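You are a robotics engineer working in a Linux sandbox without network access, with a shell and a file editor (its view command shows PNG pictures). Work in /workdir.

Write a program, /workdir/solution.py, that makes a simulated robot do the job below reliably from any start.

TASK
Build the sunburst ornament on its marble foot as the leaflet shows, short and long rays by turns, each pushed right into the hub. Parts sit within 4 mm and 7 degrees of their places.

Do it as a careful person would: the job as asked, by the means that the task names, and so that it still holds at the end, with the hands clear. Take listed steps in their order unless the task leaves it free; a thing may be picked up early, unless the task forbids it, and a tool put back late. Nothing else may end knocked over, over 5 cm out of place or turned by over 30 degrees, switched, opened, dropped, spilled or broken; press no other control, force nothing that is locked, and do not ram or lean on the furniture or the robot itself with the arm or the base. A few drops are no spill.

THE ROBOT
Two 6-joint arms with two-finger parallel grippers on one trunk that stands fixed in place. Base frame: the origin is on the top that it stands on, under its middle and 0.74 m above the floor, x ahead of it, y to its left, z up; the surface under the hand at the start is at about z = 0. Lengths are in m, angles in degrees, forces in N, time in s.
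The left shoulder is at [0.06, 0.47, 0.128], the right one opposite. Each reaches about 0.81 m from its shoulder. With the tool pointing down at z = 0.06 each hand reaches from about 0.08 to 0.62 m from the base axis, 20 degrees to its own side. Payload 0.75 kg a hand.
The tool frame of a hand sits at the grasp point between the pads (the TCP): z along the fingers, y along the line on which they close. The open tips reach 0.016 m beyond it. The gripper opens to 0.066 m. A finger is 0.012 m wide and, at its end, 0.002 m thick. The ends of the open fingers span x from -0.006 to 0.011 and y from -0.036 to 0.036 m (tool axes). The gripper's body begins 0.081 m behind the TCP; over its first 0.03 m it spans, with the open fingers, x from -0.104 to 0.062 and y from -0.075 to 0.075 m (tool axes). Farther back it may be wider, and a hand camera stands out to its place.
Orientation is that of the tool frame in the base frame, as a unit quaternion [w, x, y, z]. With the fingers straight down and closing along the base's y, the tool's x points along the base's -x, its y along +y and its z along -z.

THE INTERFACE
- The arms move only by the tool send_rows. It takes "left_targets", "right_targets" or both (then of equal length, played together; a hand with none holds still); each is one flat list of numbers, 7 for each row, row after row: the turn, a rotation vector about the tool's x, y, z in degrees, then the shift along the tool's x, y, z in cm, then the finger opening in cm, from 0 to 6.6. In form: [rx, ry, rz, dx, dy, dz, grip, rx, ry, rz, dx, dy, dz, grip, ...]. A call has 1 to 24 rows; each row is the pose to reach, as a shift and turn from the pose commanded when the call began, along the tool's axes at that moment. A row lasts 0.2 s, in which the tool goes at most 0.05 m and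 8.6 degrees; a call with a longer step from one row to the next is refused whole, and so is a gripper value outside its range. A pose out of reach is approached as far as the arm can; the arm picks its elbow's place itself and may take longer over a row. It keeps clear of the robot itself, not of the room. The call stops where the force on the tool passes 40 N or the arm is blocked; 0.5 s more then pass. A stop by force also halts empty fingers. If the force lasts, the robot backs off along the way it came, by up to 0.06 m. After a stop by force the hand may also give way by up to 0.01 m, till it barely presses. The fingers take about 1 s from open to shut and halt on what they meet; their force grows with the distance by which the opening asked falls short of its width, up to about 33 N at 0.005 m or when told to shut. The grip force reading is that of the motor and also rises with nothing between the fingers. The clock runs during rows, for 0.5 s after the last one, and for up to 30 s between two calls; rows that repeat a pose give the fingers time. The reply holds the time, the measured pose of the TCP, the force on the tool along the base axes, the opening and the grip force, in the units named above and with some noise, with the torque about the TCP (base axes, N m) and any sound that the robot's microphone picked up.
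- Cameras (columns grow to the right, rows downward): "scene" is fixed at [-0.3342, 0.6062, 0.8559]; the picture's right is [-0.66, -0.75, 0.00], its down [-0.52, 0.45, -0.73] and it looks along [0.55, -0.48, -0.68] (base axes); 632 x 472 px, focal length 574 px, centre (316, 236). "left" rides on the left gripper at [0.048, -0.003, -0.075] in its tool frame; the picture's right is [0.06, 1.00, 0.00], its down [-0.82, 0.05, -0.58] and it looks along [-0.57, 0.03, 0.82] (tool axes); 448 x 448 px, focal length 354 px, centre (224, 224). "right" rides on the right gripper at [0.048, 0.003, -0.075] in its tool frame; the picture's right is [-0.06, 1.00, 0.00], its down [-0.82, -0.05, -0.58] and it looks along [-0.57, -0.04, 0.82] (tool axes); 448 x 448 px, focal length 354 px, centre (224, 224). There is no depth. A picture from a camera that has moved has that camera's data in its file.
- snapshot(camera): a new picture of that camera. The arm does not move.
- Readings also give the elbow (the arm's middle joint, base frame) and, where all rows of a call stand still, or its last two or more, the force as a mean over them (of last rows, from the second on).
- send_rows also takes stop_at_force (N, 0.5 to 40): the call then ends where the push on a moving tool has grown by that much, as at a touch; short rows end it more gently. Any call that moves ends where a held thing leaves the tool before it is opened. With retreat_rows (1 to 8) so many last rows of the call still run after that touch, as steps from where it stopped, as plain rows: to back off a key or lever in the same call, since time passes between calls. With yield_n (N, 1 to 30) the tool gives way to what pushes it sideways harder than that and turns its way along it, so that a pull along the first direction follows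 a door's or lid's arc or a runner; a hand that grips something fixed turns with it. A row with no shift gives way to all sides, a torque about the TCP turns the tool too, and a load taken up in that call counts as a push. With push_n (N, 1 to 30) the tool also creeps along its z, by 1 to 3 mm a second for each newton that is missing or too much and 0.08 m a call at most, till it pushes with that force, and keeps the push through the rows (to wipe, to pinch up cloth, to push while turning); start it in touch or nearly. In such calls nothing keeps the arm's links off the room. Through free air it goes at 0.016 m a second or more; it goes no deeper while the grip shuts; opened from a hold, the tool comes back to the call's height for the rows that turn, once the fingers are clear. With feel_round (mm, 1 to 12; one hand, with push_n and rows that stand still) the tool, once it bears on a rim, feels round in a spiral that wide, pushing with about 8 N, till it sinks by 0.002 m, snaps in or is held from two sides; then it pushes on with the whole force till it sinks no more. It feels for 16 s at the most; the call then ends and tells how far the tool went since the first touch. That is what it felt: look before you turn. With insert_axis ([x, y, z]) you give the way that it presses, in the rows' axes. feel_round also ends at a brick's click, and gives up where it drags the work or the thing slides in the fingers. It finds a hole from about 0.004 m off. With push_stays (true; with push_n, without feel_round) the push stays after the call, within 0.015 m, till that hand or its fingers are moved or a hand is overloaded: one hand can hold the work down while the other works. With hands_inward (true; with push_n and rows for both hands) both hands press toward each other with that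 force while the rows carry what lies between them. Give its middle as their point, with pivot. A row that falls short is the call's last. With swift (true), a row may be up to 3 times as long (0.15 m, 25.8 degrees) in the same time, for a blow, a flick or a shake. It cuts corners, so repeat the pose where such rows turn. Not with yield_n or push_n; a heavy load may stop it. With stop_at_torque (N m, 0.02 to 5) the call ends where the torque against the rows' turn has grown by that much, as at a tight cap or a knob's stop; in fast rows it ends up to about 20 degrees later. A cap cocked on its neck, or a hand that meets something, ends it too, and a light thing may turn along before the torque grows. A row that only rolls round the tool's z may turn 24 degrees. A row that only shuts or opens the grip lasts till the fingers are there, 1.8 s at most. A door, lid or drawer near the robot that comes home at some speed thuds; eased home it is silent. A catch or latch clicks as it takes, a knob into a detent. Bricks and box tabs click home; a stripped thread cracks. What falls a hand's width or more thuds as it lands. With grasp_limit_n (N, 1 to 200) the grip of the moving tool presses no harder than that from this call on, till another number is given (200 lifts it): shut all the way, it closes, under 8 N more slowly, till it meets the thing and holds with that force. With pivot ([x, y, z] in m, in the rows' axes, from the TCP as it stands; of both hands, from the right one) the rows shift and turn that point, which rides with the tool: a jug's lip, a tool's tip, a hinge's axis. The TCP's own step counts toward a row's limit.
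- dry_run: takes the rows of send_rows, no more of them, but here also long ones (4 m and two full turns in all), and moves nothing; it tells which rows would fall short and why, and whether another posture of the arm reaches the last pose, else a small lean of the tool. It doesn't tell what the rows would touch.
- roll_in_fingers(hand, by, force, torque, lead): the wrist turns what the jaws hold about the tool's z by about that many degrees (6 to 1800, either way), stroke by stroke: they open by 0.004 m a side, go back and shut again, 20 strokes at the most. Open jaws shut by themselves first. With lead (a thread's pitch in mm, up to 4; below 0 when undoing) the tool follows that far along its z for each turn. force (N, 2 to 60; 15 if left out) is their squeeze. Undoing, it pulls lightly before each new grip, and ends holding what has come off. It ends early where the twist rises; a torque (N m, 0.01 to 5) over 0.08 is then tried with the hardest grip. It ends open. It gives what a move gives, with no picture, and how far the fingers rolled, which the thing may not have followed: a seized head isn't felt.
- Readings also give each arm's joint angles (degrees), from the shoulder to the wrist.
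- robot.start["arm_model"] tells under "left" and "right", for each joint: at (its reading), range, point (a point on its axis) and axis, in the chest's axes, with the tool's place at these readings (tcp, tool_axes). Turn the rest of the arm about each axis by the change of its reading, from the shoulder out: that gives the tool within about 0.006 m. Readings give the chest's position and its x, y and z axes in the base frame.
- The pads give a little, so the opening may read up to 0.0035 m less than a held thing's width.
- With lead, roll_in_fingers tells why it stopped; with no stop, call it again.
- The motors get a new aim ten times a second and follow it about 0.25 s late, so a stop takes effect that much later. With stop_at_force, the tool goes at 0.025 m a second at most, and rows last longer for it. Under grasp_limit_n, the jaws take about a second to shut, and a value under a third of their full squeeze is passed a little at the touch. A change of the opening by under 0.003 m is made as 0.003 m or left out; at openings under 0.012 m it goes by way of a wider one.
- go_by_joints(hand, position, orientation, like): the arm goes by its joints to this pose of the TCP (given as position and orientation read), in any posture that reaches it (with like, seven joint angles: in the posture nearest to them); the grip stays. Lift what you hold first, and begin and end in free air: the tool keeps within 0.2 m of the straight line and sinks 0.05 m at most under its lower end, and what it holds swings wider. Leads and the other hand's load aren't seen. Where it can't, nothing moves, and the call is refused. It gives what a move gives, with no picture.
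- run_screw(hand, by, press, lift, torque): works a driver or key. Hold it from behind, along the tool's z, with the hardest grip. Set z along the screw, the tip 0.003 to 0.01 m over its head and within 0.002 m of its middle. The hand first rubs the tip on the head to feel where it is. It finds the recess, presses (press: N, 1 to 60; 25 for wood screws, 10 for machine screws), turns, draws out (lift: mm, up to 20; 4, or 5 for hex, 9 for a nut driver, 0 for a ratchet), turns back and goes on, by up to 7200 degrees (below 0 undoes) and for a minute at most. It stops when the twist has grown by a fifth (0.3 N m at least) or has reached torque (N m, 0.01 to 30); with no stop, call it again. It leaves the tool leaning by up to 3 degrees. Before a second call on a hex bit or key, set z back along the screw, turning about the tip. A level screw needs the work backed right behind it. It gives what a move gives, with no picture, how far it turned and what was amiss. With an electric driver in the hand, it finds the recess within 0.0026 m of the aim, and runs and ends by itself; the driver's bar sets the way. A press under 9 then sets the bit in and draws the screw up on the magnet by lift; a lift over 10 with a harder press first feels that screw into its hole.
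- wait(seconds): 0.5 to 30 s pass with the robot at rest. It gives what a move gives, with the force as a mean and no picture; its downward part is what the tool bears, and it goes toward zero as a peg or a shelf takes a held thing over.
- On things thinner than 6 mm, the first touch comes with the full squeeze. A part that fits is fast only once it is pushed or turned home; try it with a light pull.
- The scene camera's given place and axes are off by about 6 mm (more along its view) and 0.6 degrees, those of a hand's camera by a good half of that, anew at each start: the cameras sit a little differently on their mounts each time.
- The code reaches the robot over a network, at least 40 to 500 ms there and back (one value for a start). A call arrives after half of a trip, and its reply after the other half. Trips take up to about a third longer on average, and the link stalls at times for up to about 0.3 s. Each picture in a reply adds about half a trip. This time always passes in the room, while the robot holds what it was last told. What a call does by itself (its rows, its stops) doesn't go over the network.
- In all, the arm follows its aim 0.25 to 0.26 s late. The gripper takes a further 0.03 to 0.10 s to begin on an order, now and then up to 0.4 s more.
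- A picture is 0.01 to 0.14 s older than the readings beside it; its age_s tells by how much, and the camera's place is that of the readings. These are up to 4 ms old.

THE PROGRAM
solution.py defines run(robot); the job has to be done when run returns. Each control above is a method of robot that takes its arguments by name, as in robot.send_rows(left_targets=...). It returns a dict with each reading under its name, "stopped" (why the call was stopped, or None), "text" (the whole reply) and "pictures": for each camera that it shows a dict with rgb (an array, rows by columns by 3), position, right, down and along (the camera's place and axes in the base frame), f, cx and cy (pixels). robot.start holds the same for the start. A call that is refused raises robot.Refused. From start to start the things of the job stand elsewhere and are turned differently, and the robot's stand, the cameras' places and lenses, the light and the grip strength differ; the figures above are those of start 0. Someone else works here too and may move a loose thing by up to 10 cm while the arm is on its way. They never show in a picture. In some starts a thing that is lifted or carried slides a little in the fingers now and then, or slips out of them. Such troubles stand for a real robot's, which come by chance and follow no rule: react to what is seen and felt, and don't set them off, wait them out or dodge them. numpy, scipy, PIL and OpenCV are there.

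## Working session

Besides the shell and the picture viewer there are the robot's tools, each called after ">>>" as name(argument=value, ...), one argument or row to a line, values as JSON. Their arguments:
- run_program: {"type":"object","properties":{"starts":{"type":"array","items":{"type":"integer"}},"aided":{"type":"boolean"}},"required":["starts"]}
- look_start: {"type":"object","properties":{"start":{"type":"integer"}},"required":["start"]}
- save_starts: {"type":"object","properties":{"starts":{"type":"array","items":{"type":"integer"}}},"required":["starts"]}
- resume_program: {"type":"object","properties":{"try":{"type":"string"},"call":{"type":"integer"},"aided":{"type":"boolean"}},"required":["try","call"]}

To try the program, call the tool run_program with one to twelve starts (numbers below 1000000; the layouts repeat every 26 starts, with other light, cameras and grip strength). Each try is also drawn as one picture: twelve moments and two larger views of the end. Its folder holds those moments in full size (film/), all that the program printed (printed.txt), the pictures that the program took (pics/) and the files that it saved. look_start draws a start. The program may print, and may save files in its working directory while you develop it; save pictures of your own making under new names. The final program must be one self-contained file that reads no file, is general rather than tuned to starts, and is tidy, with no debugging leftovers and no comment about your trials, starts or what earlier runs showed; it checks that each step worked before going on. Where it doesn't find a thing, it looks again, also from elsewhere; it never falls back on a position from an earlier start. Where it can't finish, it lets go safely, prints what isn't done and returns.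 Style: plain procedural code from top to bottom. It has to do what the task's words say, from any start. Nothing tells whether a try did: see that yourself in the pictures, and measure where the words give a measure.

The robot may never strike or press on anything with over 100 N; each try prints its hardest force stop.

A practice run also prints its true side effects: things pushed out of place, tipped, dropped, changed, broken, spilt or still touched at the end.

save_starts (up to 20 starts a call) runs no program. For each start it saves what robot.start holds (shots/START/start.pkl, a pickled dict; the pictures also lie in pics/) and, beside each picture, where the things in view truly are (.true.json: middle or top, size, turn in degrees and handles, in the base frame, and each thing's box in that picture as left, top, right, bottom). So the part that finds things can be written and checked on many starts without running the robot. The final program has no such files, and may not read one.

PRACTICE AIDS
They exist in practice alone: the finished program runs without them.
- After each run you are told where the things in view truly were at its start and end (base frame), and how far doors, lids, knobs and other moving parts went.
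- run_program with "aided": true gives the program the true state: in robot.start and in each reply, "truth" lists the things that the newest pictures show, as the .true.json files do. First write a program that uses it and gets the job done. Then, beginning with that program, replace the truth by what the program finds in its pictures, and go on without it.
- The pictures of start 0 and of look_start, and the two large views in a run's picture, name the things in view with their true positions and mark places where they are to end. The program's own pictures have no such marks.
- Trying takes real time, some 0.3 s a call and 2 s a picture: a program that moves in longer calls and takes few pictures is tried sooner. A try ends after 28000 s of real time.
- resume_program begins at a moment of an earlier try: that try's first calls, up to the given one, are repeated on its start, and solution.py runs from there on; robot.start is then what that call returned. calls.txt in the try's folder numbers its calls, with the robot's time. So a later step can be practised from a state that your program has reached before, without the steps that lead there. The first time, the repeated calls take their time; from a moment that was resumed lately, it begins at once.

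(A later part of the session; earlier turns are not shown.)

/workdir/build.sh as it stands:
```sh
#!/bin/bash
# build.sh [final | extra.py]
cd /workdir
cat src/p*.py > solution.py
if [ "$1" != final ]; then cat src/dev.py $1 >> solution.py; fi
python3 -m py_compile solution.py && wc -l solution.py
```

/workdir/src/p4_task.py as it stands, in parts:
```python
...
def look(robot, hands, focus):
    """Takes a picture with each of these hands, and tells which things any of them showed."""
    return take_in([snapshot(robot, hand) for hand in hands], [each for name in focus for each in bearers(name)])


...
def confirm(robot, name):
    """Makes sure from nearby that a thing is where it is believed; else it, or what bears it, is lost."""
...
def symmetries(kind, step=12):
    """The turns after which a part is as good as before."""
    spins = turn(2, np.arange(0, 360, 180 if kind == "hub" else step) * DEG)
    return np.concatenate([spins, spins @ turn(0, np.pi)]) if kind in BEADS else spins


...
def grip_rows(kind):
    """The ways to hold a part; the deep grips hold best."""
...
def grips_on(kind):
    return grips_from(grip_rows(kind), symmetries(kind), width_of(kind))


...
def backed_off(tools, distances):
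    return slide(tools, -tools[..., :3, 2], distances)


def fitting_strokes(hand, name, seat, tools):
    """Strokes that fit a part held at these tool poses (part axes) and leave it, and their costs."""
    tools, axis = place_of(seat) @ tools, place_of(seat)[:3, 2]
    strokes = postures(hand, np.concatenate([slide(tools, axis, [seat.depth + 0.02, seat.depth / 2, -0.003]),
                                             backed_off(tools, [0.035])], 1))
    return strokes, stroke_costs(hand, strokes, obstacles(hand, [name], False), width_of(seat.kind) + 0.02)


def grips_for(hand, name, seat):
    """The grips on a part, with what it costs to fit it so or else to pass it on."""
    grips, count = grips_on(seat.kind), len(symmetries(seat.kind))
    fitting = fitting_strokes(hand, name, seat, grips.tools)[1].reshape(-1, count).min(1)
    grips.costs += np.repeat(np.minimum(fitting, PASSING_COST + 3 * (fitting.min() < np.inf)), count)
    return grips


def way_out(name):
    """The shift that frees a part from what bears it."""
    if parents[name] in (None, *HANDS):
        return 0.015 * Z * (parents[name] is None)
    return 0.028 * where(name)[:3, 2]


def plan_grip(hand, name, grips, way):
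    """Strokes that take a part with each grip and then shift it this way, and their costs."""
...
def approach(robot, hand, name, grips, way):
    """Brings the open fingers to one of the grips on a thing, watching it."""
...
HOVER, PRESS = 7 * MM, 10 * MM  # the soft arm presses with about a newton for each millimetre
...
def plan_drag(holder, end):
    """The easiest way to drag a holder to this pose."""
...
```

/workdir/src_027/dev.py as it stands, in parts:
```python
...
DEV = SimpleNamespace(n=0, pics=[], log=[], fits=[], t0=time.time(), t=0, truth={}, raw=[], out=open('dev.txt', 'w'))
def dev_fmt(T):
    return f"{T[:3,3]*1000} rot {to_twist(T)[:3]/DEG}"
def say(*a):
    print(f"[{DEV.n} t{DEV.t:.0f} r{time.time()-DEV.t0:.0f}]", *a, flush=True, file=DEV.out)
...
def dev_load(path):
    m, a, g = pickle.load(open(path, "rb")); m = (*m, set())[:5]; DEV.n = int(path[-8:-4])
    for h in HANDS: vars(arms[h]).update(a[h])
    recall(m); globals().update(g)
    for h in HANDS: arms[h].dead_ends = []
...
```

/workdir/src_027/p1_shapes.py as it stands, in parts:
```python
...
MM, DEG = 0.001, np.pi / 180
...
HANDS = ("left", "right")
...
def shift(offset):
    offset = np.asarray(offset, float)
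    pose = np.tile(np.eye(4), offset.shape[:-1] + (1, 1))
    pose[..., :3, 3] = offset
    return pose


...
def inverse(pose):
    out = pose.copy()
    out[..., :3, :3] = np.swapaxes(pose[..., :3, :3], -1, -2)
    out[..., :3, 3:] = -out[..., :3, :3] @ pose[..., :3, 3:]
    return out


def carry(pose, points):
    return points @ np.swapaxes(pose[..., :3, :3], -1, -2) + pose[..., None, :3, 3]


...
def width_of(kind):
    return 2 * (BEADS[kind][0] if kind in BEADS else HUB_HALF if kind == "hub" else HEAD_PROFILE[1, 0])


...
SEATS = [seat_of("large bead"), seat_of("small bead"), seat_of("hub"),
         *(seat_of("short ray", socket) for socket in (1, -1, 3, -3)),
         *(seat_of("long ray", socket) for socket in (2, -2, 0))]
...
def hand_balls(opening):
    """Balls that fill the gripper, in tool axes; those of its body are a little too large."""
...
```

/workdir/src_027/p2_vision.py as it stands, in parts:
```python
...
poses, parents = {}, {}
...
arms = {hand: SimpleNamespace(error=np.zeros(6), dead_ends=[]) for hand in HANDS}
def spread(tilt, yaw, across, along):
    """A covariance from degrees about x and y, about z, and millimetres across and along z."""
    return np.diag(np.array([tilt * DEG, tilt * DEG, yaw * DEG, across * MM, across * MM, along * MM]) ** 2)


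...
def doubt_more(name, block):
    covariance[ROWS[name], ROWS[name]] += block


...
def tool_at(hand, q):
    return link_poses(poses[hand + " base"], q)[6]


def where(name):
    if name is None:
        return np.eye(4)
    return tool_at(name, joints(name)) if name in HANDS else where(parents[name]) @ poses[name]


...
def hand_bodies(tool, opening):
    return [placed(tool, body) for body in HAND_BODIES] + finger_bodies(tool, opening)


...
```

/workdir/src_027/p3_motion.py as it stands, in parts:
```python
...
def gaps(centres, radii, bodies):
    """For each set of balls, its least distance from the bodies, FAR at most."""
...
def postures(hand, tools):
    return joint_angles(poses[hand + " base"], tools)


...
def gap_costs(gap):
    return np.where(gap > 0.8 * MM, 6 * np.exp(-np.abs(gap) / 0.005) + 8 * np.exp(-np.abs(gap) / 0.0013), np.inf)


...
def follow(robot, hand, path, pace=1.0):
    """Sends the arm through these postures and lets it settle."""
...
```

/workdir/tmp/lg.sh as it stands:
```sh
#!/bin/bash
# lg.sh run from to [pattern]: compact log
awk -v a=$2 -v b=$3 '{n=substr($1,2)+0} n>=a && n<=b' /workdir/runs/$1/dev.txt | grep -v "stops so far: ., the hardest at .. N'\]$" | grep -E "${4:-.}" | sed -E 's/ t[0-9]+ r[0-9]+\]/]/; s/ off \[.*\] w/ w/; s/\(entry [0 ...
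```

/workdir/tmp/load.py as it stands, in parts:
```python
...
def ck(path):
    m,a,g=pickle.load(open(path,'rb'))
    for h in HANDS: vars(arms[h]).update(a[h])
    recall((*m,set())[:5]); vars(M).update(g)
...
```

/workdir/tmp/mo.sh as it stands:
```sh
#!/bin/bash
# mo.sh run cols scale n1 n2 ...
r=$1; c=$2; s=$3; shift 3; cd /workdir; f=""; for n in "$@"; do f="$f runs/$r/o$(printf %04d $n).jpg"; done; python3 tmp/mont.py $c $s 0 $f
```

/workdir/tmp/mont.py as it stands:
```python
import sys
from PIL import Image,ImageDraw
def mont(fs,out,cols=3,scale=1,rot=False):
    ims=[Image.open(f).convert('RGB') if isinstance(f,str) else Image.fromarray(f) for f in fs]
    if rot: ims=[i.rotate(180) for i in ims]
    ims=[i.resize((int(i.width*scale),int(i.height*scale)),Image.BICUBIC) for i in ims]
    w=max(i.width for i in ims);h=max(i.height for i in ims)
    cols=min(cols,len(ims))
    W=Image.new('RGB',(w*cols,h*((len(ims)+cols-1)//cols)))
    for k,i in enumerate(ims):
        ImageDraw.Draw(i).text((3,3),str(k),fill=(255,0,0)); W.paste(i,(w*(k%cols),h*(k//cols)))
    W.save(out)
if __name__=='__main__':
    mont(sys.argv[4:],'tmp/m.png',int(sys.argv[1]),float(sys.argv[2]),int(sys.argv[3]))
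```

```bash
cd /workdir && W=200 tmp/lg.sh 028_start25 0 999 | head -24; tmp/mo.sh 028_start25 3 0.4 $(ls runs/028_start25/o*.jpg | sed 's/.*o0*//; s/.jpg//' | head -3)
```

```text
[195] grip [-23.19 36.67 50.85] rot [126.49 -91.9 37.47]
[195] DRAG ray holder right [200. -60. 0.] turn 0 cost 2.8
[197] F [-0.4, 0.6, 2.5] at [ 117.11 -166.34 83.59] goal [ 116.91 -167.07 84.16]
[198] grip right 66 -> 66.0 mm 0.1 N
[198] go approach right [ 65. 12. 109. 23. 84. 36.] cost 2.9 best 2.9 of 155
[199] pic 199 right lr0:0.65/13 lr1:0.74/13 lr2:0.90/10
[199] CONFIRM ray holder
[201] F [3.4, 7.5, 3.2] at [ 55.46 -242.12 173.09] goal [ 55.68 -243.28 171.65]
[201] go move_to_view right [ 74. -24. 127. 19. 80. 34.] cost 1.1 best 1.1 of 89
[202] pic 202 right foot:0.75/1 sr0:0.66/2 sr1:0.62/2 sr2:0.64/6 lr0:0.66/1 lr1:0.55/2 lr2:0.32/1
[204] F [-4.0, -8.5, 0.3] at [ 117.66 -166.16 83.64] goal [ 116.69 -166.89 84.25]
[204] go approach right [ 65. 12. 109. 23. 84. 36.] cost 3.0 best 3.0 of 157
[205] pic 205 right lr0:0.63/3 lr1:0.80/2 lr2:0.86/16
[206] F [0.7, 1.8, 4.9] at [ 96.61 -173.08 51.42] goal [ 96.33 -174.69 50.76]
[207] F [0.5, 0.6, 4.5] at [ 96.77 -174.28 50.57] goal [ 96.33 -174.69 50.76]
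[207] creep 2 calls; miss [-0.58 0.26 -0.15] rot [-0.23 0. 0.09]
[208] pic 208 right lr0:0.44/3 lr1:0.75/3
[210] F [-7.5, -5.3, 1.7] at [ 298.2 -234.09 32.57] goal [ 296.98 -234.55 33.47]
[211] F [-9.1, -6.4, -1.3] at [ 318.05 -226.23 83.1 ] goal [ 317.39 -226.83 83.99]
[211] CONFIRM ray holder
[213] F [4.8, 6.3, 1.7] at [ 195.87 -279.71 129.38] goal [ 196.95 -278.66 129.23]
[213] go move_to_view right [ 62. -22. 132. -10. 68. 33.] cost 1.1 best 1.1 of 107
[214] pic 214 right <discover ray holder 0.00>
Traceback (most recent call last):
```

View /workdir/tmp/m.png

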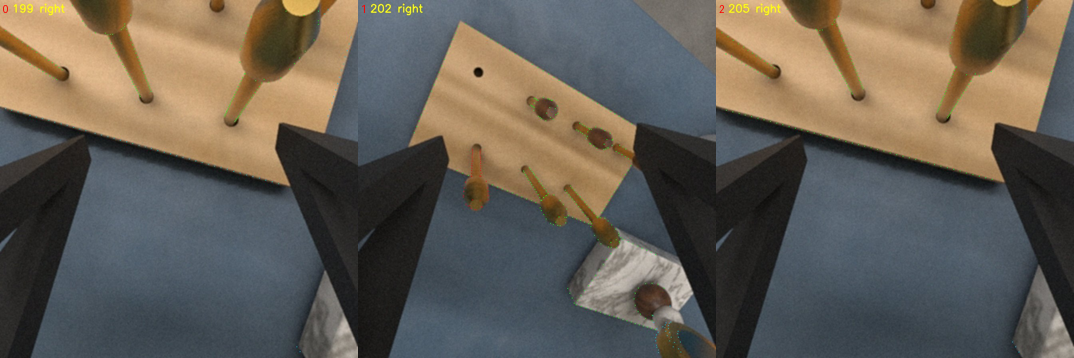

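```bash
cd /workdir && cat > tmp/x_drag.py <<'EOF'
def dev_main(robot):
    dev_load("/workdir/runs/027_start25/ck0195.pkl"); DEV.last = robot.start
    _f = follow
    def f(robot, hand, path, *a):
        _f(robot, hand, path, *a); say("   F", DEV.last[hand + "_contact_force"], "at", where(hand)[:3, 3] * 1000, "goal", tool_at(hand, arms[hand].goal + arms[hand].error)[:3, 3] * 1000)
    globals()["follow"] = f
    h = "ray holder"
    for press in (10, 18, 26):
        p = plan_drag(h, shift([0.1, 0, 0]) @ where(h)); hand = p.hand; say("PRESS", press, dev_fmt(p.grips.tools[p.costs.argmin()]))
        approach(robot, hand, h, p.grips, 0 * Z); T = where(hand); a = where(h)
        follow(robot, hand, postures(hand, shift(-(HOVER + press * MM) * Z) @ T)[None], 0.2)
        for d in (0.008, 0.016, 0.024):
            follow(robot, hand, postures(hand, shift(d * X - (HOVER + press * MM) * Z) @ T)[None], 0.2)
        follow(robot, hand, postures(hand, backed_off(shift(0.02 * X) @ T, [0, 0, 0.02, 0.04])), 0.3)
        doubt_more(h, spread(0.02, 4, 12, 0.05)); look(robot, [hand], [h]); confirm(robot, h); say("moved", (where(h) - a)[:3, 3] * 1000)
EOF
./build.sh tmp/x_drag.py
```

```text
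2325 solution.py
```

>>> resume_program(
  try="027_start25",
  call=195,
)

```text
start 25: the program ran to its end; ended at 447 s after 31 calls; force stops 1, the hardest at 45 N; side effects: sunburst holder is still touched; picture: runs/029_start25/film.png
truly, at the start (base frame, m): large bead middle [0.266, -0.088, 0.016], turned -8.0 degrees; small bead middle [-0.031, 0.162, 0.011], turned 53.0 degrees; round hub middle [0.066, 0.237, 0.064], turned -113.0 degrees; short ray middle [0.021, -0.133, 0.049], turned -87.0 degrees; long ray middle [0.073, -0.155, 0.066], turned -87.0 degrees; short ray middle [0.023, -0.177, 0.049], turned -87.0 degrees; long ray middle [0.074, -0.196, 0.066], turned -87.0 degrees; short ray middle [0.025, -0.221, 0.049], turned -87.0 degrees; long ray middle [0.08, -0.241, 0.066], turned -87.0 degrees; short ray middle [0.027, -0.265, 0.049], turned -87.0 degrees; leaflet middle [0.391, 0.247, 0.133], turned -84.0 degrees; ray holder middle [0.05, -0.198, 0.014], turned -87.0 degrees
truly, at the end (base frame, m): large bead middle [0.14, 0.0, 0.048], turned -3.0 degrees; small bead middle [0.14, 0.0, 0.075], turned 95.0 degrees; round hub middle [0.14, 0.0, 0.126], turned -90.0 degrees; short ray middle [0.022, -0.132, 0.049], turned -87.0 degrees; long ray middle [0.072, -0.154, 0.066], turned -87.0 degrees; short ray middle [0.024, -0.176, 0.049], turned -87.0 degrees; long ray middle [0.074, -0.196, 0.066], turned -87.0 degrees; short ray middle [0.026, -0.22, 0.049], turned -87.0 degrees; long ray middle [0.081, -0.242, 0.066], turned -87.0 degrees; short ray middle [0.139, -0.027, 0.179], turned -103.0 degrees; ray holder middle [0.051, -0.197, 0.014], turned -87.0 degrees; marble foot middle [0.14, 0.0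, 0.053], turned -90.0 degrees; hub holder middle [0.066, 0.235, 0.019], turned -113.0 degrees; leaflet middle [0.391, 0.247, 0.133], turned -84.0 degrees
CRASH Failed('the right arm stopped: stopped in row 5 (right hand): the force on the tool passed its limit at 45 N (the readings are from after the stop); the commanded pose is now the measured one')
```

```bash
cd /workdir && W=200 tmp/lg.sh 029_start25 0 999 " F |PRESS|moved|REPLY" | head -60
```

```text
[195] PRESS 10 [-21.63 19.15 54.11] rot [ 88.85 122.29 -26.32]
[197] F [0.8, 1.0, 3.2] at [ 117.43 -166.84 83.91] goal [ 116.91 -167.07 84.16]
[201] F [2.7, 7.5, 3.8] at [ 55.47 -242.6 172.95] goal [ 55.72 -243.31 171.6 ]
[205] F [1.3, 0.4, 4.3] at [ 99.25 -168.25 87.55] goal [ 99.34 -169.51 87.5 ]
[207] F [2.1, 1.5, 3.9] at [ 79.34 -175.31 54.19] goal [ 78.44 -176.95 54.06]
[208] F [0.7, 0.6, 4.7] at [ 77.79 -176.16 54.01] goal [ 78.44 -176.95 54.06]
[210] F [3.7, -5.2, 30.7] at [ 78.1 -176.71 46.76] goal [ 77.89 -176.11 36.95]
[211] F [-7.3, -15.9, 24.7] at [ 78.18 -175.74 46.72] goal [ 85.89 -176.11 36.95]
[212] F [-11.9, -15.6, 24.5] at [ 79.01 -174.61 46.61] goal [ 93.89 -176.11 36.95]
[213] F [-13.4, -11.4, 23.4] at [ 83.96 -172.63 46.49] goal [ 101.89 -176.11 36.95]
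[214] F [0.9, 0.8, -7.3] at [ 120.05 -168.42 86.33] goal [ 118.2 -168.35 87.53]
[218] F [3.9, 4.6, 3.2] at [ 63.11 -260.41 161.72] goal [ 63.17 -259.54 161.11]
[219] moved [ 1.21 -0.72 0.03]
[219] PRESS 18 [-21.63 19.15 54.11] rot [ 88.85 122.29 -26.32]
[221] F [-3.3, -9.0, 0.6] at [ 119.13 -167.88 85.11] goal [ 117.54 -167.25 84.42]
[223] F [1.0, 0.8, 4.1] at [ 96.41 -174.14 51.4 ] goal [ 96.72 -174.3 50.94]
[225] REPLY stopped in row 5 (right hand): the force on the tool passed its limit at 45 N (the readings are from after the stop); the commanded pose is now the measured one ['stopped in row 5 (right h
```

```bash
cd /workdir && grep -E "DRAG|dragged" runs/02[0-4]*/dev.txt | grep -v CHECK | cut -c1-170 | head -40; grep -n "def drag" -A32 src_024/p4_task.py | head -60
```

```text
runs/022_start0/dev.txt:[186 t353 r570] DRAG hub holder left [ 76.15 -47.98  -0.  ] skew 0 cost 1.7
runs/022_start0/dev.txt:[200 t416 r637]   dragged [ 73.95 -46.29   0.03] turn 0.2736741688821241 hub [-0.38  0.09 62.6 ] rot [-0.33 -0.21 -0.2 ]
runs/022_start0/dev.txt:[239 t481 r755] DRAG hub holder left [-70.4   43.95   0.  ] skew 0 cost 1.7
runs/022_start0/dev.txt:[254 t516 r797]   dragged [-69.05  45.77  -0.01] turn -0.787049367437711 hub [-0.63 -0.3  62.61] rot [ 0.2  -0.2   0.08]
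runs/022_start2/dev.txt:[118 t240 r283] DRAG hub holder left [29.02  7.6   0.  ] skew 24 cost 1.8
runs/022_start2/dev.txt:[133 t277 r310]   dragged [27.36  6.29  0.  ] turn 10.77079626108052 hub [ 0.45  0.83 62.82] rot [-1.21  1.24 -0.41]
runs/022_start2/dev.txt:[294 t642 r1007] DRAG ray holder right [166.44  68.53   0.  ] skew 0 cost 1.7
runs/022_start2/dev.txt:[312 t723 r1094]   dragged [156.42  74.09   0.05] turn 22.44462083120429 long ray 1 [-0.01 26.27  9.04] rot [ 2.19 -0.09  0.01]
runs/022_start2/dev.txt:[431 t989 r1474] DRAG ray holder right [-157.12  -59.01    0.  ] skew 0 cost 1.8
runs/022_start2/dev.txt:[452 t1056 r1521]   dragged [-150.8   -58.88    0.24] turn 8.620930675985047 long ray 1 [-0.36 27.03  9.03] rot [3.41 0.84 0.2 ]
runs/022_start7/dev.txt:[482 t907 r1486] DRAG ray holder right [53.42 27.32 -0.  ] skew 0 cost 2.1
runs/022_start7/dev.txt:[498 t956 r1520]   dragged [48.13 26.02  0.  ] turn 1.7129405411189726 long ray 1 [ 0.5  26.28  8.71] rot [ 4.2  -2.04  0.05]
runs/022_start7/dev.txt:[578 t1183 r1834] DRAG ray holder right [-42.97 -23.66   0.  ] skew 0 cost 2.0
runs/022_start7/dev.txt:[592 t1208 r1857]   dragged [-39.46 -22.53  -0.01] turn 3.351257806446966 long ray 1 [ 0.19 26.58  8.62] rot [ 3.89 -2.73 -0.36]
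runs/024_start11/dev.txt:[103 t220 r376] DRAG hub holder left [28.78 -8.46 -0.  ] skew -32 cost 4.0
runs/024_start11/dev.txt:[117 t255 r423]   dragged [27.2  -8.27  0.02] turn -18.01671470399051 hub [ 0.11 -0.25 62.43] rot [-0.2   0.11  3.27]
runs/024_start11/dev.txt:[117 t255 r447] DRAG hub holder left [ 24.76 -16.95  -0.  ] skew -16 cost 1.0
runs/024_start11/dev.txt:[130 t294 r506]   dragged [ 22.51 -16.41   0.  ] turn -3.5385440228013185 hub [ 0.49  0.14 62.19] rot [-0.02  0.24 -0.93]
runs/024_start14/dev.txt:[89 t167 r425] DRAG hub holder left [ 54.02 -26.11  -0.  ] skew 0 cost 1.6
runs/024_start14/dev.txt:[103 t224 r499]   dragged [ 51.33 -25.5   -0.  ] turn -0.42466204725735013 hub [-0.39 -1.06 62.06] rot [ 1.34 -0.25 -1.55]
runs/024_start14/dev.txt:[146 t305 r727] DRAG hub holder left [-46.63  23.18   0.  ] skew 0 cost 1.6
runs/024_start14/dev.txt:[160 t332 r771]   dragged [-45.22  25.41   0.  ] turn 0.11776864952915177 hub [-0.21 -2.3  62.12] rot [ 4.03  0.63 -1.32]
runs/024_start14/dev.txt:[311 t641 r1595] DRAG ray holder right [173.04  49.57  -0.  ] skew 0 cost 2.4
runs/024_start14/dev.txt:[445 t942 r2161] DRAG ray holder right [-160.15  -59.78    0.  ] skew 0 cost 1.7
runs/024_start19/dev.txt:[167 t299 r899] DRAG ray holder right [179.34 -15.4   -0.  ] skew 0 cost 1.7
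runs/024_start19/dev.txt:[183 t359 r975]   dragged [169.63 -12.21  -0.  ] turn -5.753958266893197 long ray 1 [ 0.47 25.96  8.25] rot [ 2.04 -2.24 -0.13]
runs/024_start19/dev.txt:[281 t550 r1580] DRAG ray holder right [88.7  15.24 -0.  ] skew 0 cost 2.0
runs/024_start19/dev.txt:[296 t616 r1655]   dragged [82.01 17.95  0.03] turn -1.8937224781563484 long ray 1 [ 0.8  25.2   8.96] rot [-2.93 -4.09 -0.22]
runs/024_start20/dev.txt:[157 t299 r907] DRAG ray holder right [114.83 -34.83   0.  ] skew 0 cost 1.7
runs/024_start20/dev.txt:[173 t363 r980]   dragged [109.9  -36.36   0.2 ] turn 10.702828688249905 long ray 1 [-0.11 26.13  8.96] rot [3.28 1.   0.05]
runs/024_start20/dev.txt:[366 t813 r1984] DRAG ray holder right [-106.29   37.16    0.  ] skew 0 cost 1.6
runs/024_start20/dev.txt:[384 t859 r2049]   dragged [-102.01   28.16    0.  ] turn 15.949240765876967 long ray 1 [ 0.39 26.41  8.92] rot [3.69 0.68 0.  ]
runs/024_start22/dev.txt:[66 t116 r275] DRAG hub holder left [26.96 13.15 -0.  ] skew 0 cost 1.6
runs/024_start22/dev.txt:[81 t170 r329]   dragged [27.26 13.76  0.02] turn -0.06452404321614882 hub [-0.2   0.3  62.66] rot [0.02 0.03 0.13]
runs/024_start25/dev.txt:[62 t122 r317] DRAG hub holder left [110.79 -46.09  -0.  ] skew 0 cost 2.0
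runs/024_start25/dev.txt:[77 t182 r380]   dragged [108.54 -44.8    0.01] turn -0.39400440613310045 hub [-0.72  0.56 62.63] rot [-0.33  0.04  0.01]
runs/024_start25/dev.txt:[93 t253 r1071] DRAG hub holder left [29.77  3.68  0.  ] skew 0 cost 1.6
runs/024_start25/dev.txt:[107 t310 r1126]   dragged [26.8   4.08  0.  ] turn -0.23658130275300254 hub [-0.89  0.56 62.8 ] rot [-0.17 -0.03 -0.04]
runs/024_start25/dev.txt:[117 t358 r1242] DRAG hub holder left [-130.65   39.      0.  ] skew 0 cost 1.8
runs/024_start25/dev.txt:[132 t391 r1282]   dragged [-128.5    41.21    0.01] turn -0.013788989108836797 hub [-0.05 -0.04 63.15] rot [0.2  0.74 0.01]
375:def drag(robot, plan):
376-    """Drags a holder over the bench as planned, and looks where it has got to."""
377-    hand, holder = plan.hand, HANDLES[plan.name]
378-    close_on(robot, hand, plan.name, plan.grips, 0 * Z)
379-    start = poses[holder]
380-    origins.setdefault(holder, start[:3, 3])
381-    poses[holder] = start @ turn(2, plan.skew)
382-    hand_over(holder, hand)
383-    shares = np.linspace(0, 1, 3 + int(np.linalg.norm(plan.offset) / 0.01))
384-    stages = shift(np.outer(shares, plan.offset)) @ start @ turn(2, plan.skew * (1 - shares / 2))
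385-    follow(robot, hand, postures(hand, shift(3 * MM * Z) @ stages @ inverse(poses[holder])), 0.2)
386-    note(holder, None, stages[-1], spread(0.02, 5, 4, 0.05))
387-    unsettle(plan.name)
388-    let_go(robot, hand)
389-    confirm(robot, holder)
390-
391-
392-def put_back(robot, handle):
393-    """Drags a holder back to where it stood."""
394-    holder = HANDLES[handle]
395-    for _ in range(2):
396-        offset = (origins.get(holder, poses[holder][:3, 3]) - poses[holder][:3, 3]) * [1, 1, 0]
397-        if np.linalg.norm(offset) < LEFT_ASIDE:
398-            return
399-        plans = (plan_drag(handle, offset - short * unit(offset)) for short in (0.005, 0.015, 0.025))
400-        plan = min(plans, key=lambda each: each.best - 100 * np.linalg.norm(each.offset))
401-        if np.isfinite(plan.best):
402-            drag(robot, plan)
403-
404-
405-def fetch(robot, names, seat):
406-    """Picks up the one of these parts that is easiest to take and fit; a holder's handle comes last."""
407-    names = [name for name in names if parents[name] != HANDLES.get(name, "")] or names
```

```bash
cd /workdir/tmp && cat > t32.py <<'EOF'
from load import *
ck('/workdir/runs/027_start19/ck0257.pkl')
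seat=SEATS[6]; name='short ray 2'; kind=seat.kind
rows=np.array(grip_rows(kind)); g=grips_on(kind); count=len(symmetries(kind))
fit=fitting_strokes('left',name,seat,g.tools)[1].reshape(-1,count).min(1)+rows[:,5]
print('taker', [(int(r[1]),int(r[2]),int(r[4]),round(f,1)) for r,f in zip(rows,fit) if f<7])
w=width_of(kind); t=time.time()
bodies = hand_bodies(np.eye(4), w) + hand_bodies(shift(-0.02 * Z), w + 0.014)
balls = np.vstack([hand_balls(g.opening), hand_balls(w)]); print(len(balls))
T=g.tools.reshape(len(rows),count,4,4)
last=None
for r,tool in zip(rows,T[:,0]):
    tools=inverse(tool)@T[np.isfinite(fit)][:,::2].reshape(-1,4,4)
    c=gap_costs(gaps(carry(tools,balls[:,:3]),balls[:,3],bodies)-2*MM).reshape(np.isfinite(fit).sum(),-1).min(1)
    tot=c+fit[np.isfinite(fit)]; k=tot.argmin(); tr=rows[np.isfinite(fit)][k]
    if (r[1],r[2])!=last: print('\nz',r[1],'out',r[2],end=': '); last=(r[1],r[2])
    print(f"{r[4]:.0f}:{tot[k]:.0f}({tr[1]:.0f})" if np.isfinite(tot[k]) else f"{r[4]:.0f}:-",end=' ')
print(time.time()-t)
EOF
python3 t32.py
```

```text
taker [(64, 2, -70, np.float64(1.1)), (64, 2, -60, np.float64(0.7)), (64, 2, -50, np.float64(0.4)), (64, 2, -40, np.float64(0.2)), (64, 2, -30, np.float64(0.1)), (64, 2, -20, np.float64(0.0)), (64, 2, -10, np.float64(0.1)), (64, 2, 0, np.float64(0.2)), (64, 2, 10, np.float64(0.3)), (64, 2, 20, np.float64(0.4)), (64, 2, 30, np.float64(0.7)), (64, 2, 40, np.float64(1.0)), (64, 2, 50, np.float64(1.4)), (64, 2, 60, np.float64(1.5)), (64, 2, 70, np.float64(1.6)), (64, 2, 80, np.float64(1.9)), (64, 2, 90, np.float64(5.3)), (66, 8, -70, np.float64(1.9)), (66, 8, -60, np.float64(1.5)), (66, 8, -50, np.float64(1.2)), (66, 8, -40, np.float64(1.0)), (66, 8, -30, np.float64(0.9)), (66, 8, -20, np.float64(0.8)), (66, 8, -10, np.float64(0.8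)), (66, 8, 0, np.float64(1.0)), (66, 8, 10, np.float64(1.0)), (66, 8, 20, np.float64(1.2)), (66, 8, 30, np.float64(1.5)), (66, 8, 40, np.float64(1.8)), (66, 8, 50, np.float64(2.2)), (66, 8, 60, np.float64(2.3)), (66, 8, 70, np.float64(2.4)), (66, 8, 80, np.float64(2.6)), (70, 8, -70, np.float64(3.1)), (70, 8, -60, np.float64(2.7)), (70, 8, -50, np.float64(2.4)), (70, 8, -40, np.float64(2.2)), (70, 8, -30, np.float64(2.1)), (70, 8, -20, np.float64(2.0)), (70, 8, -10, np.float64(2.0)), (70, 8, 0, np.float64(2.2)), (70, 8, 10, np.float64(2.2)), (70, 8, 20, np.float64(2.4)), (70, 8, 30, np.float64(2.7)), (70, 8, 40, np.float64(3.0)), (70, 8, 50, np.float64(3.4)), (70, 8, 60, np.float64(3.5)), (70, 8, 70, np.float64(3.5)), (70, 8, 80, np.float64(3.7)), (65, 12, -70, np.float64(3.6)), (65, 12, -60, np.float64(3.2)), (65, 12, -50, np.float64(2.9)), (65, 12, -40, np.float64(2.7)), (65, 12, -30, np.float64(2.6)), (65, 12, -20, np.float64(2.5)), (65, 12, -10, np.float64(2.5)), (65, 12, 0, np.float64(2.7)), (65, 12, 10, np.float64(2.7)), (65, 12, 20, np.float64(2.9)), (65, 12, 30, np.float64(3.2)), (65, 12, 40, np.float64(3.5)), (65, 12, 50, np.float64(3.9)), (65, 12, 60, np.float64(4.0)), (65, 12, 70, np.float64(4.1)), (65, 12, 80, np.float64(4.2)), (37, 6, -70, np.float64(3.4)), (37, 6, 70, np.float64(3.4)), (37, 6, 80, np.float64(3.7))]
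246

z 64.0 out 2.0: -120:- -110:- -100:11(37) -90:- -80:- -70:- -60:- -50:- -40:- -30:- -20:- -10:- 0:- 10:- 20:- 30:- 40:- 50:- 60:- 70:- 80:- 90:- 100:- 110:- 120:- 
z 66.0 out 8.0: -120:- -110:9(37) -100:6(37) -90:7(37) -80:9(37) -70:7(37) -60:7(37) -50:8(37) -40:7(37) -30:7(37) -20:7(37) -10:7(37) 0:9(37) 10:8(37) 20:7(37) 30:7(37) 40:7(37) 50:7(37) 60:8(37) 70:7(37) 80:8(37) 90:8(37) 100:7(37) 110:9(37) 120:- 
z 70.0 out 8.0: -120:10(37) -110:6(37) -100:5(37) -90:5(37) -80:6(37) -70:6(37) -60:6(37) -50:6(37) -40:5(37) -30:5(37) -20:5(37) -10:5(37) 0:5(37) 10:6(37) 20:5(37) 30:6(37) 40:6(37) 50:6(37) 60:6(37) 70:7(37) 80:6(37) 90:7(37) 100:5(37) 110:6(37) 120:10(37) 
z 65.0 out 12.5: -120:- -110:7(37) -100:6(37) -90:6(37) -80:6(37) -70:7(37) -60:6(37) -50:6(37) -40:5(37) -30:5(37) -20:6(37) -10:5(37) 0:6(37) 10:6(37) 20:6(37) 30:6(37) 40:6(37) 50:6(37) 60:7(37) 70:7(37) 80:7(37) 90:7(37) 100:6(37) 110:7(37) 120:- 
z 37.0 out 6.0: -70:5(70) 70:4(70) -80:3(70) 80:3(66) -90:2(66) 90:2(66) -100:2(66) 100:2(66) -110:2(66) 110:2(66) -120:2(66) 120:2(66) 26.67648959159851
```

```bash
cd /workdir/tmp && cat > t33.py <<'EOF'
from load import *
ck('/workdir/runs/027_start19/ck0442.pkl')
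seat=SEATS[6]; name='short ray 2'; kind=seat.kind
print(parents[name], where(name), lost)
for hand in HANDS:
    g=grips_on(kind); p=plan_grip(hand,name,g,way_out(name)); k=p.costs.argmin(); print(hand,p.best, grip_rows(kind)[k//30])
    g=grips_for(hand,name,seat); print(np.isfinite(g.costs).sum(), g.costs.min())
EOF
python3 t33.py; cd ..; W=220 tmp/lg.sh 027_start19 269 300 "discover|PUTDOWN|go put|grip"; grep "short ray 2 on" runs/027_start19/dev.txt
```

```text
None [[-0.03  -0.871 -0.49  -0.05 ]
 [ 0.053 -0.491  0.87   0.327]
 [-0.998  0.     0.06   0.003]
 [ 0.     0.     0.     1.   ]] set()
left inf (0, 64.0, 2, 0, -120, 1.5)
3360 0.33414976764203796
right inf (0, 64.0, 2, 0, -120, 1.5)
3360 6.508264462809917
[269] PUTDOWN short ray 2 right
[272] go put_down right [ 6. 24. 107. 30. 99. -127.] cost 2.3 best 2.3 of 331
[274] grip right 40 -> 39.5 mm 0.1 N
[278] grip right 66 -> 66.1 mm 0.1 N
[279] pic 279 right foot:0.45/0 sr1:0.88/1 sr2:0.11/3 sr2:0.12/1 sr2:0.15/3 sr2:0.13/0 sr2:0.13/0 sr2:0.18/7 sr2:0.17/3 sr2:0.19/2 sr2:0.20/2 <discover short ray 2 0.55> sr3:0.82/1 lr1:0.68/30 lr2:0.70/4
[282] grip right 0 -> 43.4 mm 21.8 N
[285] grip right 45 -> 44.8 mm 0.1 N
[289] grip right 66 -> 66.1 mm 0.1 N
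[295] grip right 29 -> 29.1 mm 0.0 N
[29 t53 r65]    short ray 2 on ray holder [ 22.07 -25.97   8.83] rot [-0.33  0.23  0.02]
[456 t904 r1393]    short ray 2 on None [-91.4 212.9   2.9] rot [-98.98  38.45 105.14]
```

```bash
cd /workdir; W=260 tmp/lg.sh 027_start22 76 222 "dry|REPLY|go close|creep|PICK|raked|RAKE" | cut -c1-230 | head -40; grep "small bead on" runs/027_start22/dev.txt
```

```text
[78] PICK small bead left skew 0
[80] dry: left hand would fall short: row 23, 24 (row 23: the arm would meet the robot's body; short by 0.023 m and 0.0 degrees; no clear posture reaches the last pose from here)
[80] RAKE small bead
[80] PICK long ray 0 left skew 0
[85] go close_on left [-72. 43. 66. -75. 57. 100.] cost 6.4 best 6.4 of 51
[88] creep 2 calls; miss [ 1.07 -0.41 -0.62] rot [-0.07 0.25 0.03]
[99] creep 1 calls; miss [-0.86 0.18 -0.44] rot [-0.16 0.12 0.1 ]
[114] creep 1 calls; miss [0.03 0.25 0.26] rot [ 0.04 0.09 -0.1 ]
[117] creep 1 calls; miss [1.07 0.19 0.58] rot [-0.24 -0.13 -0.14]
[136] creep 4 calls; miss [ 2.61 -0.42 1.02] rot [0.28 0.23 0.08]
[139] creep 1 calls; miss [ 1.32 -0.09 1.01] rot [-0.01 0.05 -0.04]
[156] raked [-1.82 93.32 10.6 ] rot [ -0. -0. -164.36]
[156] CHECKPOINT raked
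[156] PICK small bead left skew 0
[158] dry: left hand would fall short: row 23, 24 (row 23: the arm would meet the robot's body; short by 0.007 m and 0.0 degrees; no clear posture reaches the last pose from here)
[161] go close_on left [-70. 9. 139. -85. 50. 139.] cost 7.7 best 7.2 of 22
[164] go close_on left [-71. 12. 126. -62. 57. 136.] cost 7.0 best 7.0 of 36
[166] REPLY None ["left hand out of reach, approached as far as the arm can: row 5 (row 5: the arm would meet the robot's body; short by 0.004 m and 1.0 degrees)"]
[167] PICK small bead left skew 0
[169] go close_on left [-71. 12. 126. -62. 57. 136.] cost 7.1 best 7.1 of 38
[171] REPLY None ["left hand out of reach, approached as far as the arm can: row 5 (row 5: the arm would meet the robot's body; short by 0.007 m and 1.0 degrees)"]
[172] PICK small bead left skew 0
[174] go close_on left [-71. 12. 126. -62. 57. 135.] cost 7.2 best 7.2 of 35
[176] REPLY None ["left hand out of reach, approached as far as the arm can: row 5 (row 5: the arm would meet the robot's body; short by 0.006 m and 1.0 degrees)"]
[177] PICK small bead left skew 0
[179] go close_on left [-71. 12. 126. -61. 57. 135.] cost 7.1 best 7.1 of 37
[181] REPLY None ["left hand out of reach, approached as far as the arm can: row 5 (row 5: the arm would meet the robot's body; short by 0.005 m and 1.0 degrees)"]
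[191] PICK small bead left skew 0
[193] dry: left hand would fall short: row 23, 24 (row 23: the arm would meet the robot's body; short by 0.005 m and 0.0 degrees; no clear posture reaches the last pose from here; it does with the tool turned by
[195] go close_on left [-68. 11. 136. -80. 54. 149.] cost 9.0 best 6.2 of 32
[197] REPLY None ["left hand out of reach, approached as far as the arm can: row 7 (row 7: the arm would meet the robot's body; short by 0.005 m and 0.0 degrees)"]
[198] PICK small bead left skew 0
[199] dry: left hand would fall short: row 6 (row 6: the arm would meet the robot's body; short by 0.013 m and 0.0 degrees; no clear posture reaches the last pose from here; it does with the tool turned by [-20.
[201] go close_on left [-68. 11. 136. -80. 54. 149.] cost 8.5 best 5.8 of 32
[203] REPLY None ["left hand out of reach, approached as far as the arm can: row 7 (row 7: the arm would meet the robot's body; short by 0.003 m and 0.0 degrees)"]
[204] PICK small bead left skew 0
[205] dry: left hand would fall short: row 6 (row 6: the arm would meet the robot's body; short by 0.015 m and 0.0 degrees; no clear posture reaches the last pose from here; it does with the tool turned by [-20.
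[207] go close_on left [-68. 11. 136. -80. 54. 149.] cost 8.5 best 5.9 of 36
[209] REPLY None ["left hand out of reach, approached as far as the arm can: row 7 (row 7: the arm would meet the robot's body; short by 0.004 m and 0.0 degrees)"]
[210] PICK small bead left skew 0
[28 t51 r65]    small bead on None [-31.57  87.36  10.69] rot [  0.02   0.01 178.04]
[571 t1225 r1870]    small bead on foot [-0.12 -0.4  74.33] rot [ 0.22 -0.41 -0.9 ]
```

```bash
cd /workdir; W=200 tmp/lg.sh 027_start22 100 156 "mouth|seen|go |pic .*small|discover" | cut -c1-200 | head -34; cd tmp; cat > t34.py <<'EOF'
from load import *
ck('/workdir/runs/027_start22/ck0156.pkl')
for n,h,aim,read,F,T,load,goal,rising in pickle.load(open('/workdir/runs/027_start22/log.pkl','rb')):
    if 115<=n<=125 and h=='left': print(n,h,(read/DEG).round(),tool_at(h,read+arms[h].error)[:3,3]*1000,tool_at(h,goal+arms[h].error)[:3,3]*1000,F)
EOF
python3 t34.py
```

```text
[101] pic 101 right foot:0.83/4 lr0:0.82/10 lr0:0.85/3 lr0:0.89/3
[101] seen [ 0.95 0.5 17.16] tilt 0.6 +-0.37
[103] go move_to_view right [ 65. 17. 129. 94. 72. -28.] cost 10.3 best 10.3 of 21
[105] seen [ 1.3 1.13 16.53] tilt 0.6 +-0.36
[107] go move_to_view right [ 68. 27. 84. 43. 75. -90.] cost 9.3 best 9.3 of 22
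[109] pic 109 right foot:0.78/7 lr0:0.81/4 lr0:0.85/4 lr0:0.86/4 lr0:0.85/4 lr0:0.86/4
[109] seen [ 1.19 1.92 15.85] tilt 0.7 +-0.34
[111] go move_to_view right [ 60. 40. 67. 52. 83. -147.] cost 10.8 best 10.8 of 31
[113] pic 113 right foot:0.51/12 lr0:0.45/1 lr0:0.43/1 lr0:0.46/1 lr0:0.43/1 lr0:0.46/1
[113] seen [ 4.02 1.35 16.56] tilt 1.7 +-0.91
[114] mouth [-0.04 -0.34 15.89] tilt 0.1 +-0.88 F [1.6, -0.6, 4.0] w 11.5
[116] pic 116 right foot:0.75/1 lr0:0.42/2 lr0:0.43/1 lr0:0.45/1 lr0:0.41/1 lr0:0.49/1
[116] seen [-2.01 -1.25 15.1 ] tilt 0.2 +-0.87
[117] mouth [-0.03 -0.26 14.8 ] tilt 0.1 +-0.87 F [2.0, -1.9, 5.4] w 11.5
[119] pic 119 right foot:0.81/2 lr0:0.40/2 lr0:0.37/1 lr0:0.41/1 lr0:0.39/1 lr0:0.44/1
[119] seen [ 0.02 -0.36 14.81] tilt 0.1 +-0.75
[120] mouth [-0.79 -4.17 8.21] tilt 0.6 +-0.80 F [-1.8, 5.9, 4.6] w 11.5
[121] pic 121 right foot:0.78/3 lr0:0.22/2 lr0:0.45/1 lr0:0.43/0
[121] seen [ 0.17 -1.97 7.6 ] tilt 0.6 +-2.13
[122] mouth [-1.48 -5.64 2.44] tilt 0.7 +-2.19 F [-0.1, 1.1, 5.9] w 11.5
[128] mouth [-0.61 -0.51 36.09] tilt 0.3 +-1.95 F [-2.2, 6.2, 1.5] w 11.5
[128] go engage left [-75. 46. 58. -74. 57. 93.] cost 2.4 best 2.4 of 3
[130] go move_to_view right [ 34. 4. 140. 48. 82. -68.] cost 4.1 best 4.1 of 21
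[132] pic 131 left <discover small bead 0.00> lr0:0.66/5 lr0:0.67/1 lr0:0.68/1 lr0:0.68/0 lr0:0.67/1 lr1:0.64/1 lr2:0.72/1
[132] pic 132 right foot:0.60/7 <discover small bead 0.00> sr0:0.90/2 sr1:0.89/1 sr2:0.78/1 lr0:0.72/7 lr0:0.74/1 lr0:0.72/2 lr0:0.72/2 lr0:0.72/1 lr1:0.73/2
[132] seen [ 1.5 -0.38 36.55] tilt 0.6 +-0.30
[133] mouth [-2.18 0.33 20.42] tilt 0.7 +-0.31 F [-0.8, 9.6, 5.2] w 11.5
[134] mouth [-1.82 1.06 20.41] tilt 0.3 +-0.31 F [-4.3, 16.7, 4.0] w 11.5
[135] mouth [-0.66 0.6 20.29] tilt 0.3 +-0.30 F [0.3, 4.0, 4.7] w 11.5
[136] mouth [-0.14 -0.39 20.19] tilt 0.2 +-0.30 F [-0.5, 6.8, 3.1] w 11.5
[138] pic 137 left <discover small bead 0.00> sr1:0.65/1 sr2:0.72/2 lr0:0.62/2 lr0:0.62/1 lr0:0.61/1 lr0:0.65/1 lr0:0.60/2 lr1:0.63/2 lr2:0.69/2
[138] pic 138 right foot:0.60/6 <discover small bead 0.00> sr0:0.91/2 sr1:0.89/1 sr2:0.84/1 lr0:0.44/25 lr0:0.91/0 lr0:0.90/0 lr0:0.91/1 lr0:0.91/0 lr1:0.74/0
[138] seen [-1.83 0.1 20.27] tilt 1.4 +-0.28
[139] mouth [ 0.43 -0.29 21.41] tilt 0.1 +-0.28 F [-0.4, 3.3, 3.3] w 11.5
117 left [ -70.   12.  149. -126.   77.  154.] [  7.076 108.028 118.859] [  7.276 108.276 120.064] [2.0, -1.9, 5.4]
120 left [ -71.   14.  148. -127.   78.  156.] [  4.598 104.359 113.129] [  3.968 107.433 111.731] [-1.8, 5.9, 4.6]
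122 left [ -74.   14.  150. -133.   78.  159.] [  1.339 101.918 109.108] [  0.103 106.171 106.362] [-0.1, 1.1, 5.9]
123 left [ -56.   15.  148. -115.   81.  155.] [ 68.331 120.939 107.003] [ 67.599 124.253 106.366] [-3.5, 4.1, 5.2]
124 left [ -52.    6.  147. -110.   79.  145.] [ 82.373 125.724 144.699] [ 82.005 128.127 143.407] [-0.8, -1.0, -10.8]
```

```bash
cd /workdir; ls -d runs/0{1,2}*/ | wc -l; grep -c FITTED runs/0{1,2}*/dev.txt | awk -F: '{s+=$2} END {print s}'; grep -E "slipped|left the|leaves the" runs/*/dev.txt | cut -c1-200 | head -20
```

```text
50
247
runs/019_start7/dev.txt:[306 t476 r753] REPLY stopped in row 5 (right hand): the held thing left the tool; the commanded pose is now the measured one ['stopped in row 5 (right hand): the held thing le
runs/019_start7/dev.txt:[307 t477 r753] TROUBLE Failed('the right arm stopped: stopped in row 5 (right hand): the held thing left the tool; the commanded pose is now the measured one') lost set()
runs/024_start4/dev.txt:[153 t307 r665] REPLY stopped in row 9 (left hand): the held thing left the tool; the commanded pose is now the measured one ['stopped in row 9 (left hand): the held thing left
runs/024_start4/dev.txt:[154 t308 r666] TROUBLE Failed('the left arm stopped: stopped in row 9 (left hand): the held thing left the tool; the commanded pose is now the measured one') lost set()
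```

```bash
cd /workdir; W=170 tmp/lg.sh 019_start7 285 345 "PICK|in hand|INSERT|REPLY|TROUBLE|SEARCH|discover|FITTED" | head -14; W=170 tmp/lg.sh 024_start4 135 175 "PICK|in hand|INSERT|REPLY|TROUBLE|SEARCH|FITTED|grip" | head
```

```text
[297] FITTED short ray 0 hub [0.51 0.21 0.19] True hub [ 0.07 0.1 125.8 ] rot [-0.15 -0.68 -0.14]
[297] PICK long ray 2 right
[306] REPLY stopped in row 5 (right hand): the held thing left the tool; the commanded pose is now the measured one ['stopped in row 5 (right hand): the held thing left t
[307] TROUBLE Failed('the right arm stopped: stopped in row 5 (right hand): the held thing left the tool; the commanded pose is now the measured one') lost set()
[308] SEARCH long ray 2
[135] grip left 0 -> 17.6 mm 24.2 N
[137] grip left 48 -> 47.7 mm 0.1 N
[141] grip left 66 -> 65.7 mm 0.0 N
[142] PICK hub left
[143] grip left 34 -> 33.7 mm 0.0 N
[149] grip left 0 -> 17.6 mm 23.8 N
[151] in hand pad [-0.02 0.05 9.48] lean 45 roll -1 w 17.6
[151] INSERT hub left
[153] REPLY stopped in row 9 (left hand): the held thing left the tool; the commanded pose is now the measured one ['stopped in row 9 (left hand): the held thing left the
[154] TROUBLE Failed('the left arm stopped: stopped in row 9 (left hand): the held thing left the tool; the commanded pose is now the measured one') lost set()
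```

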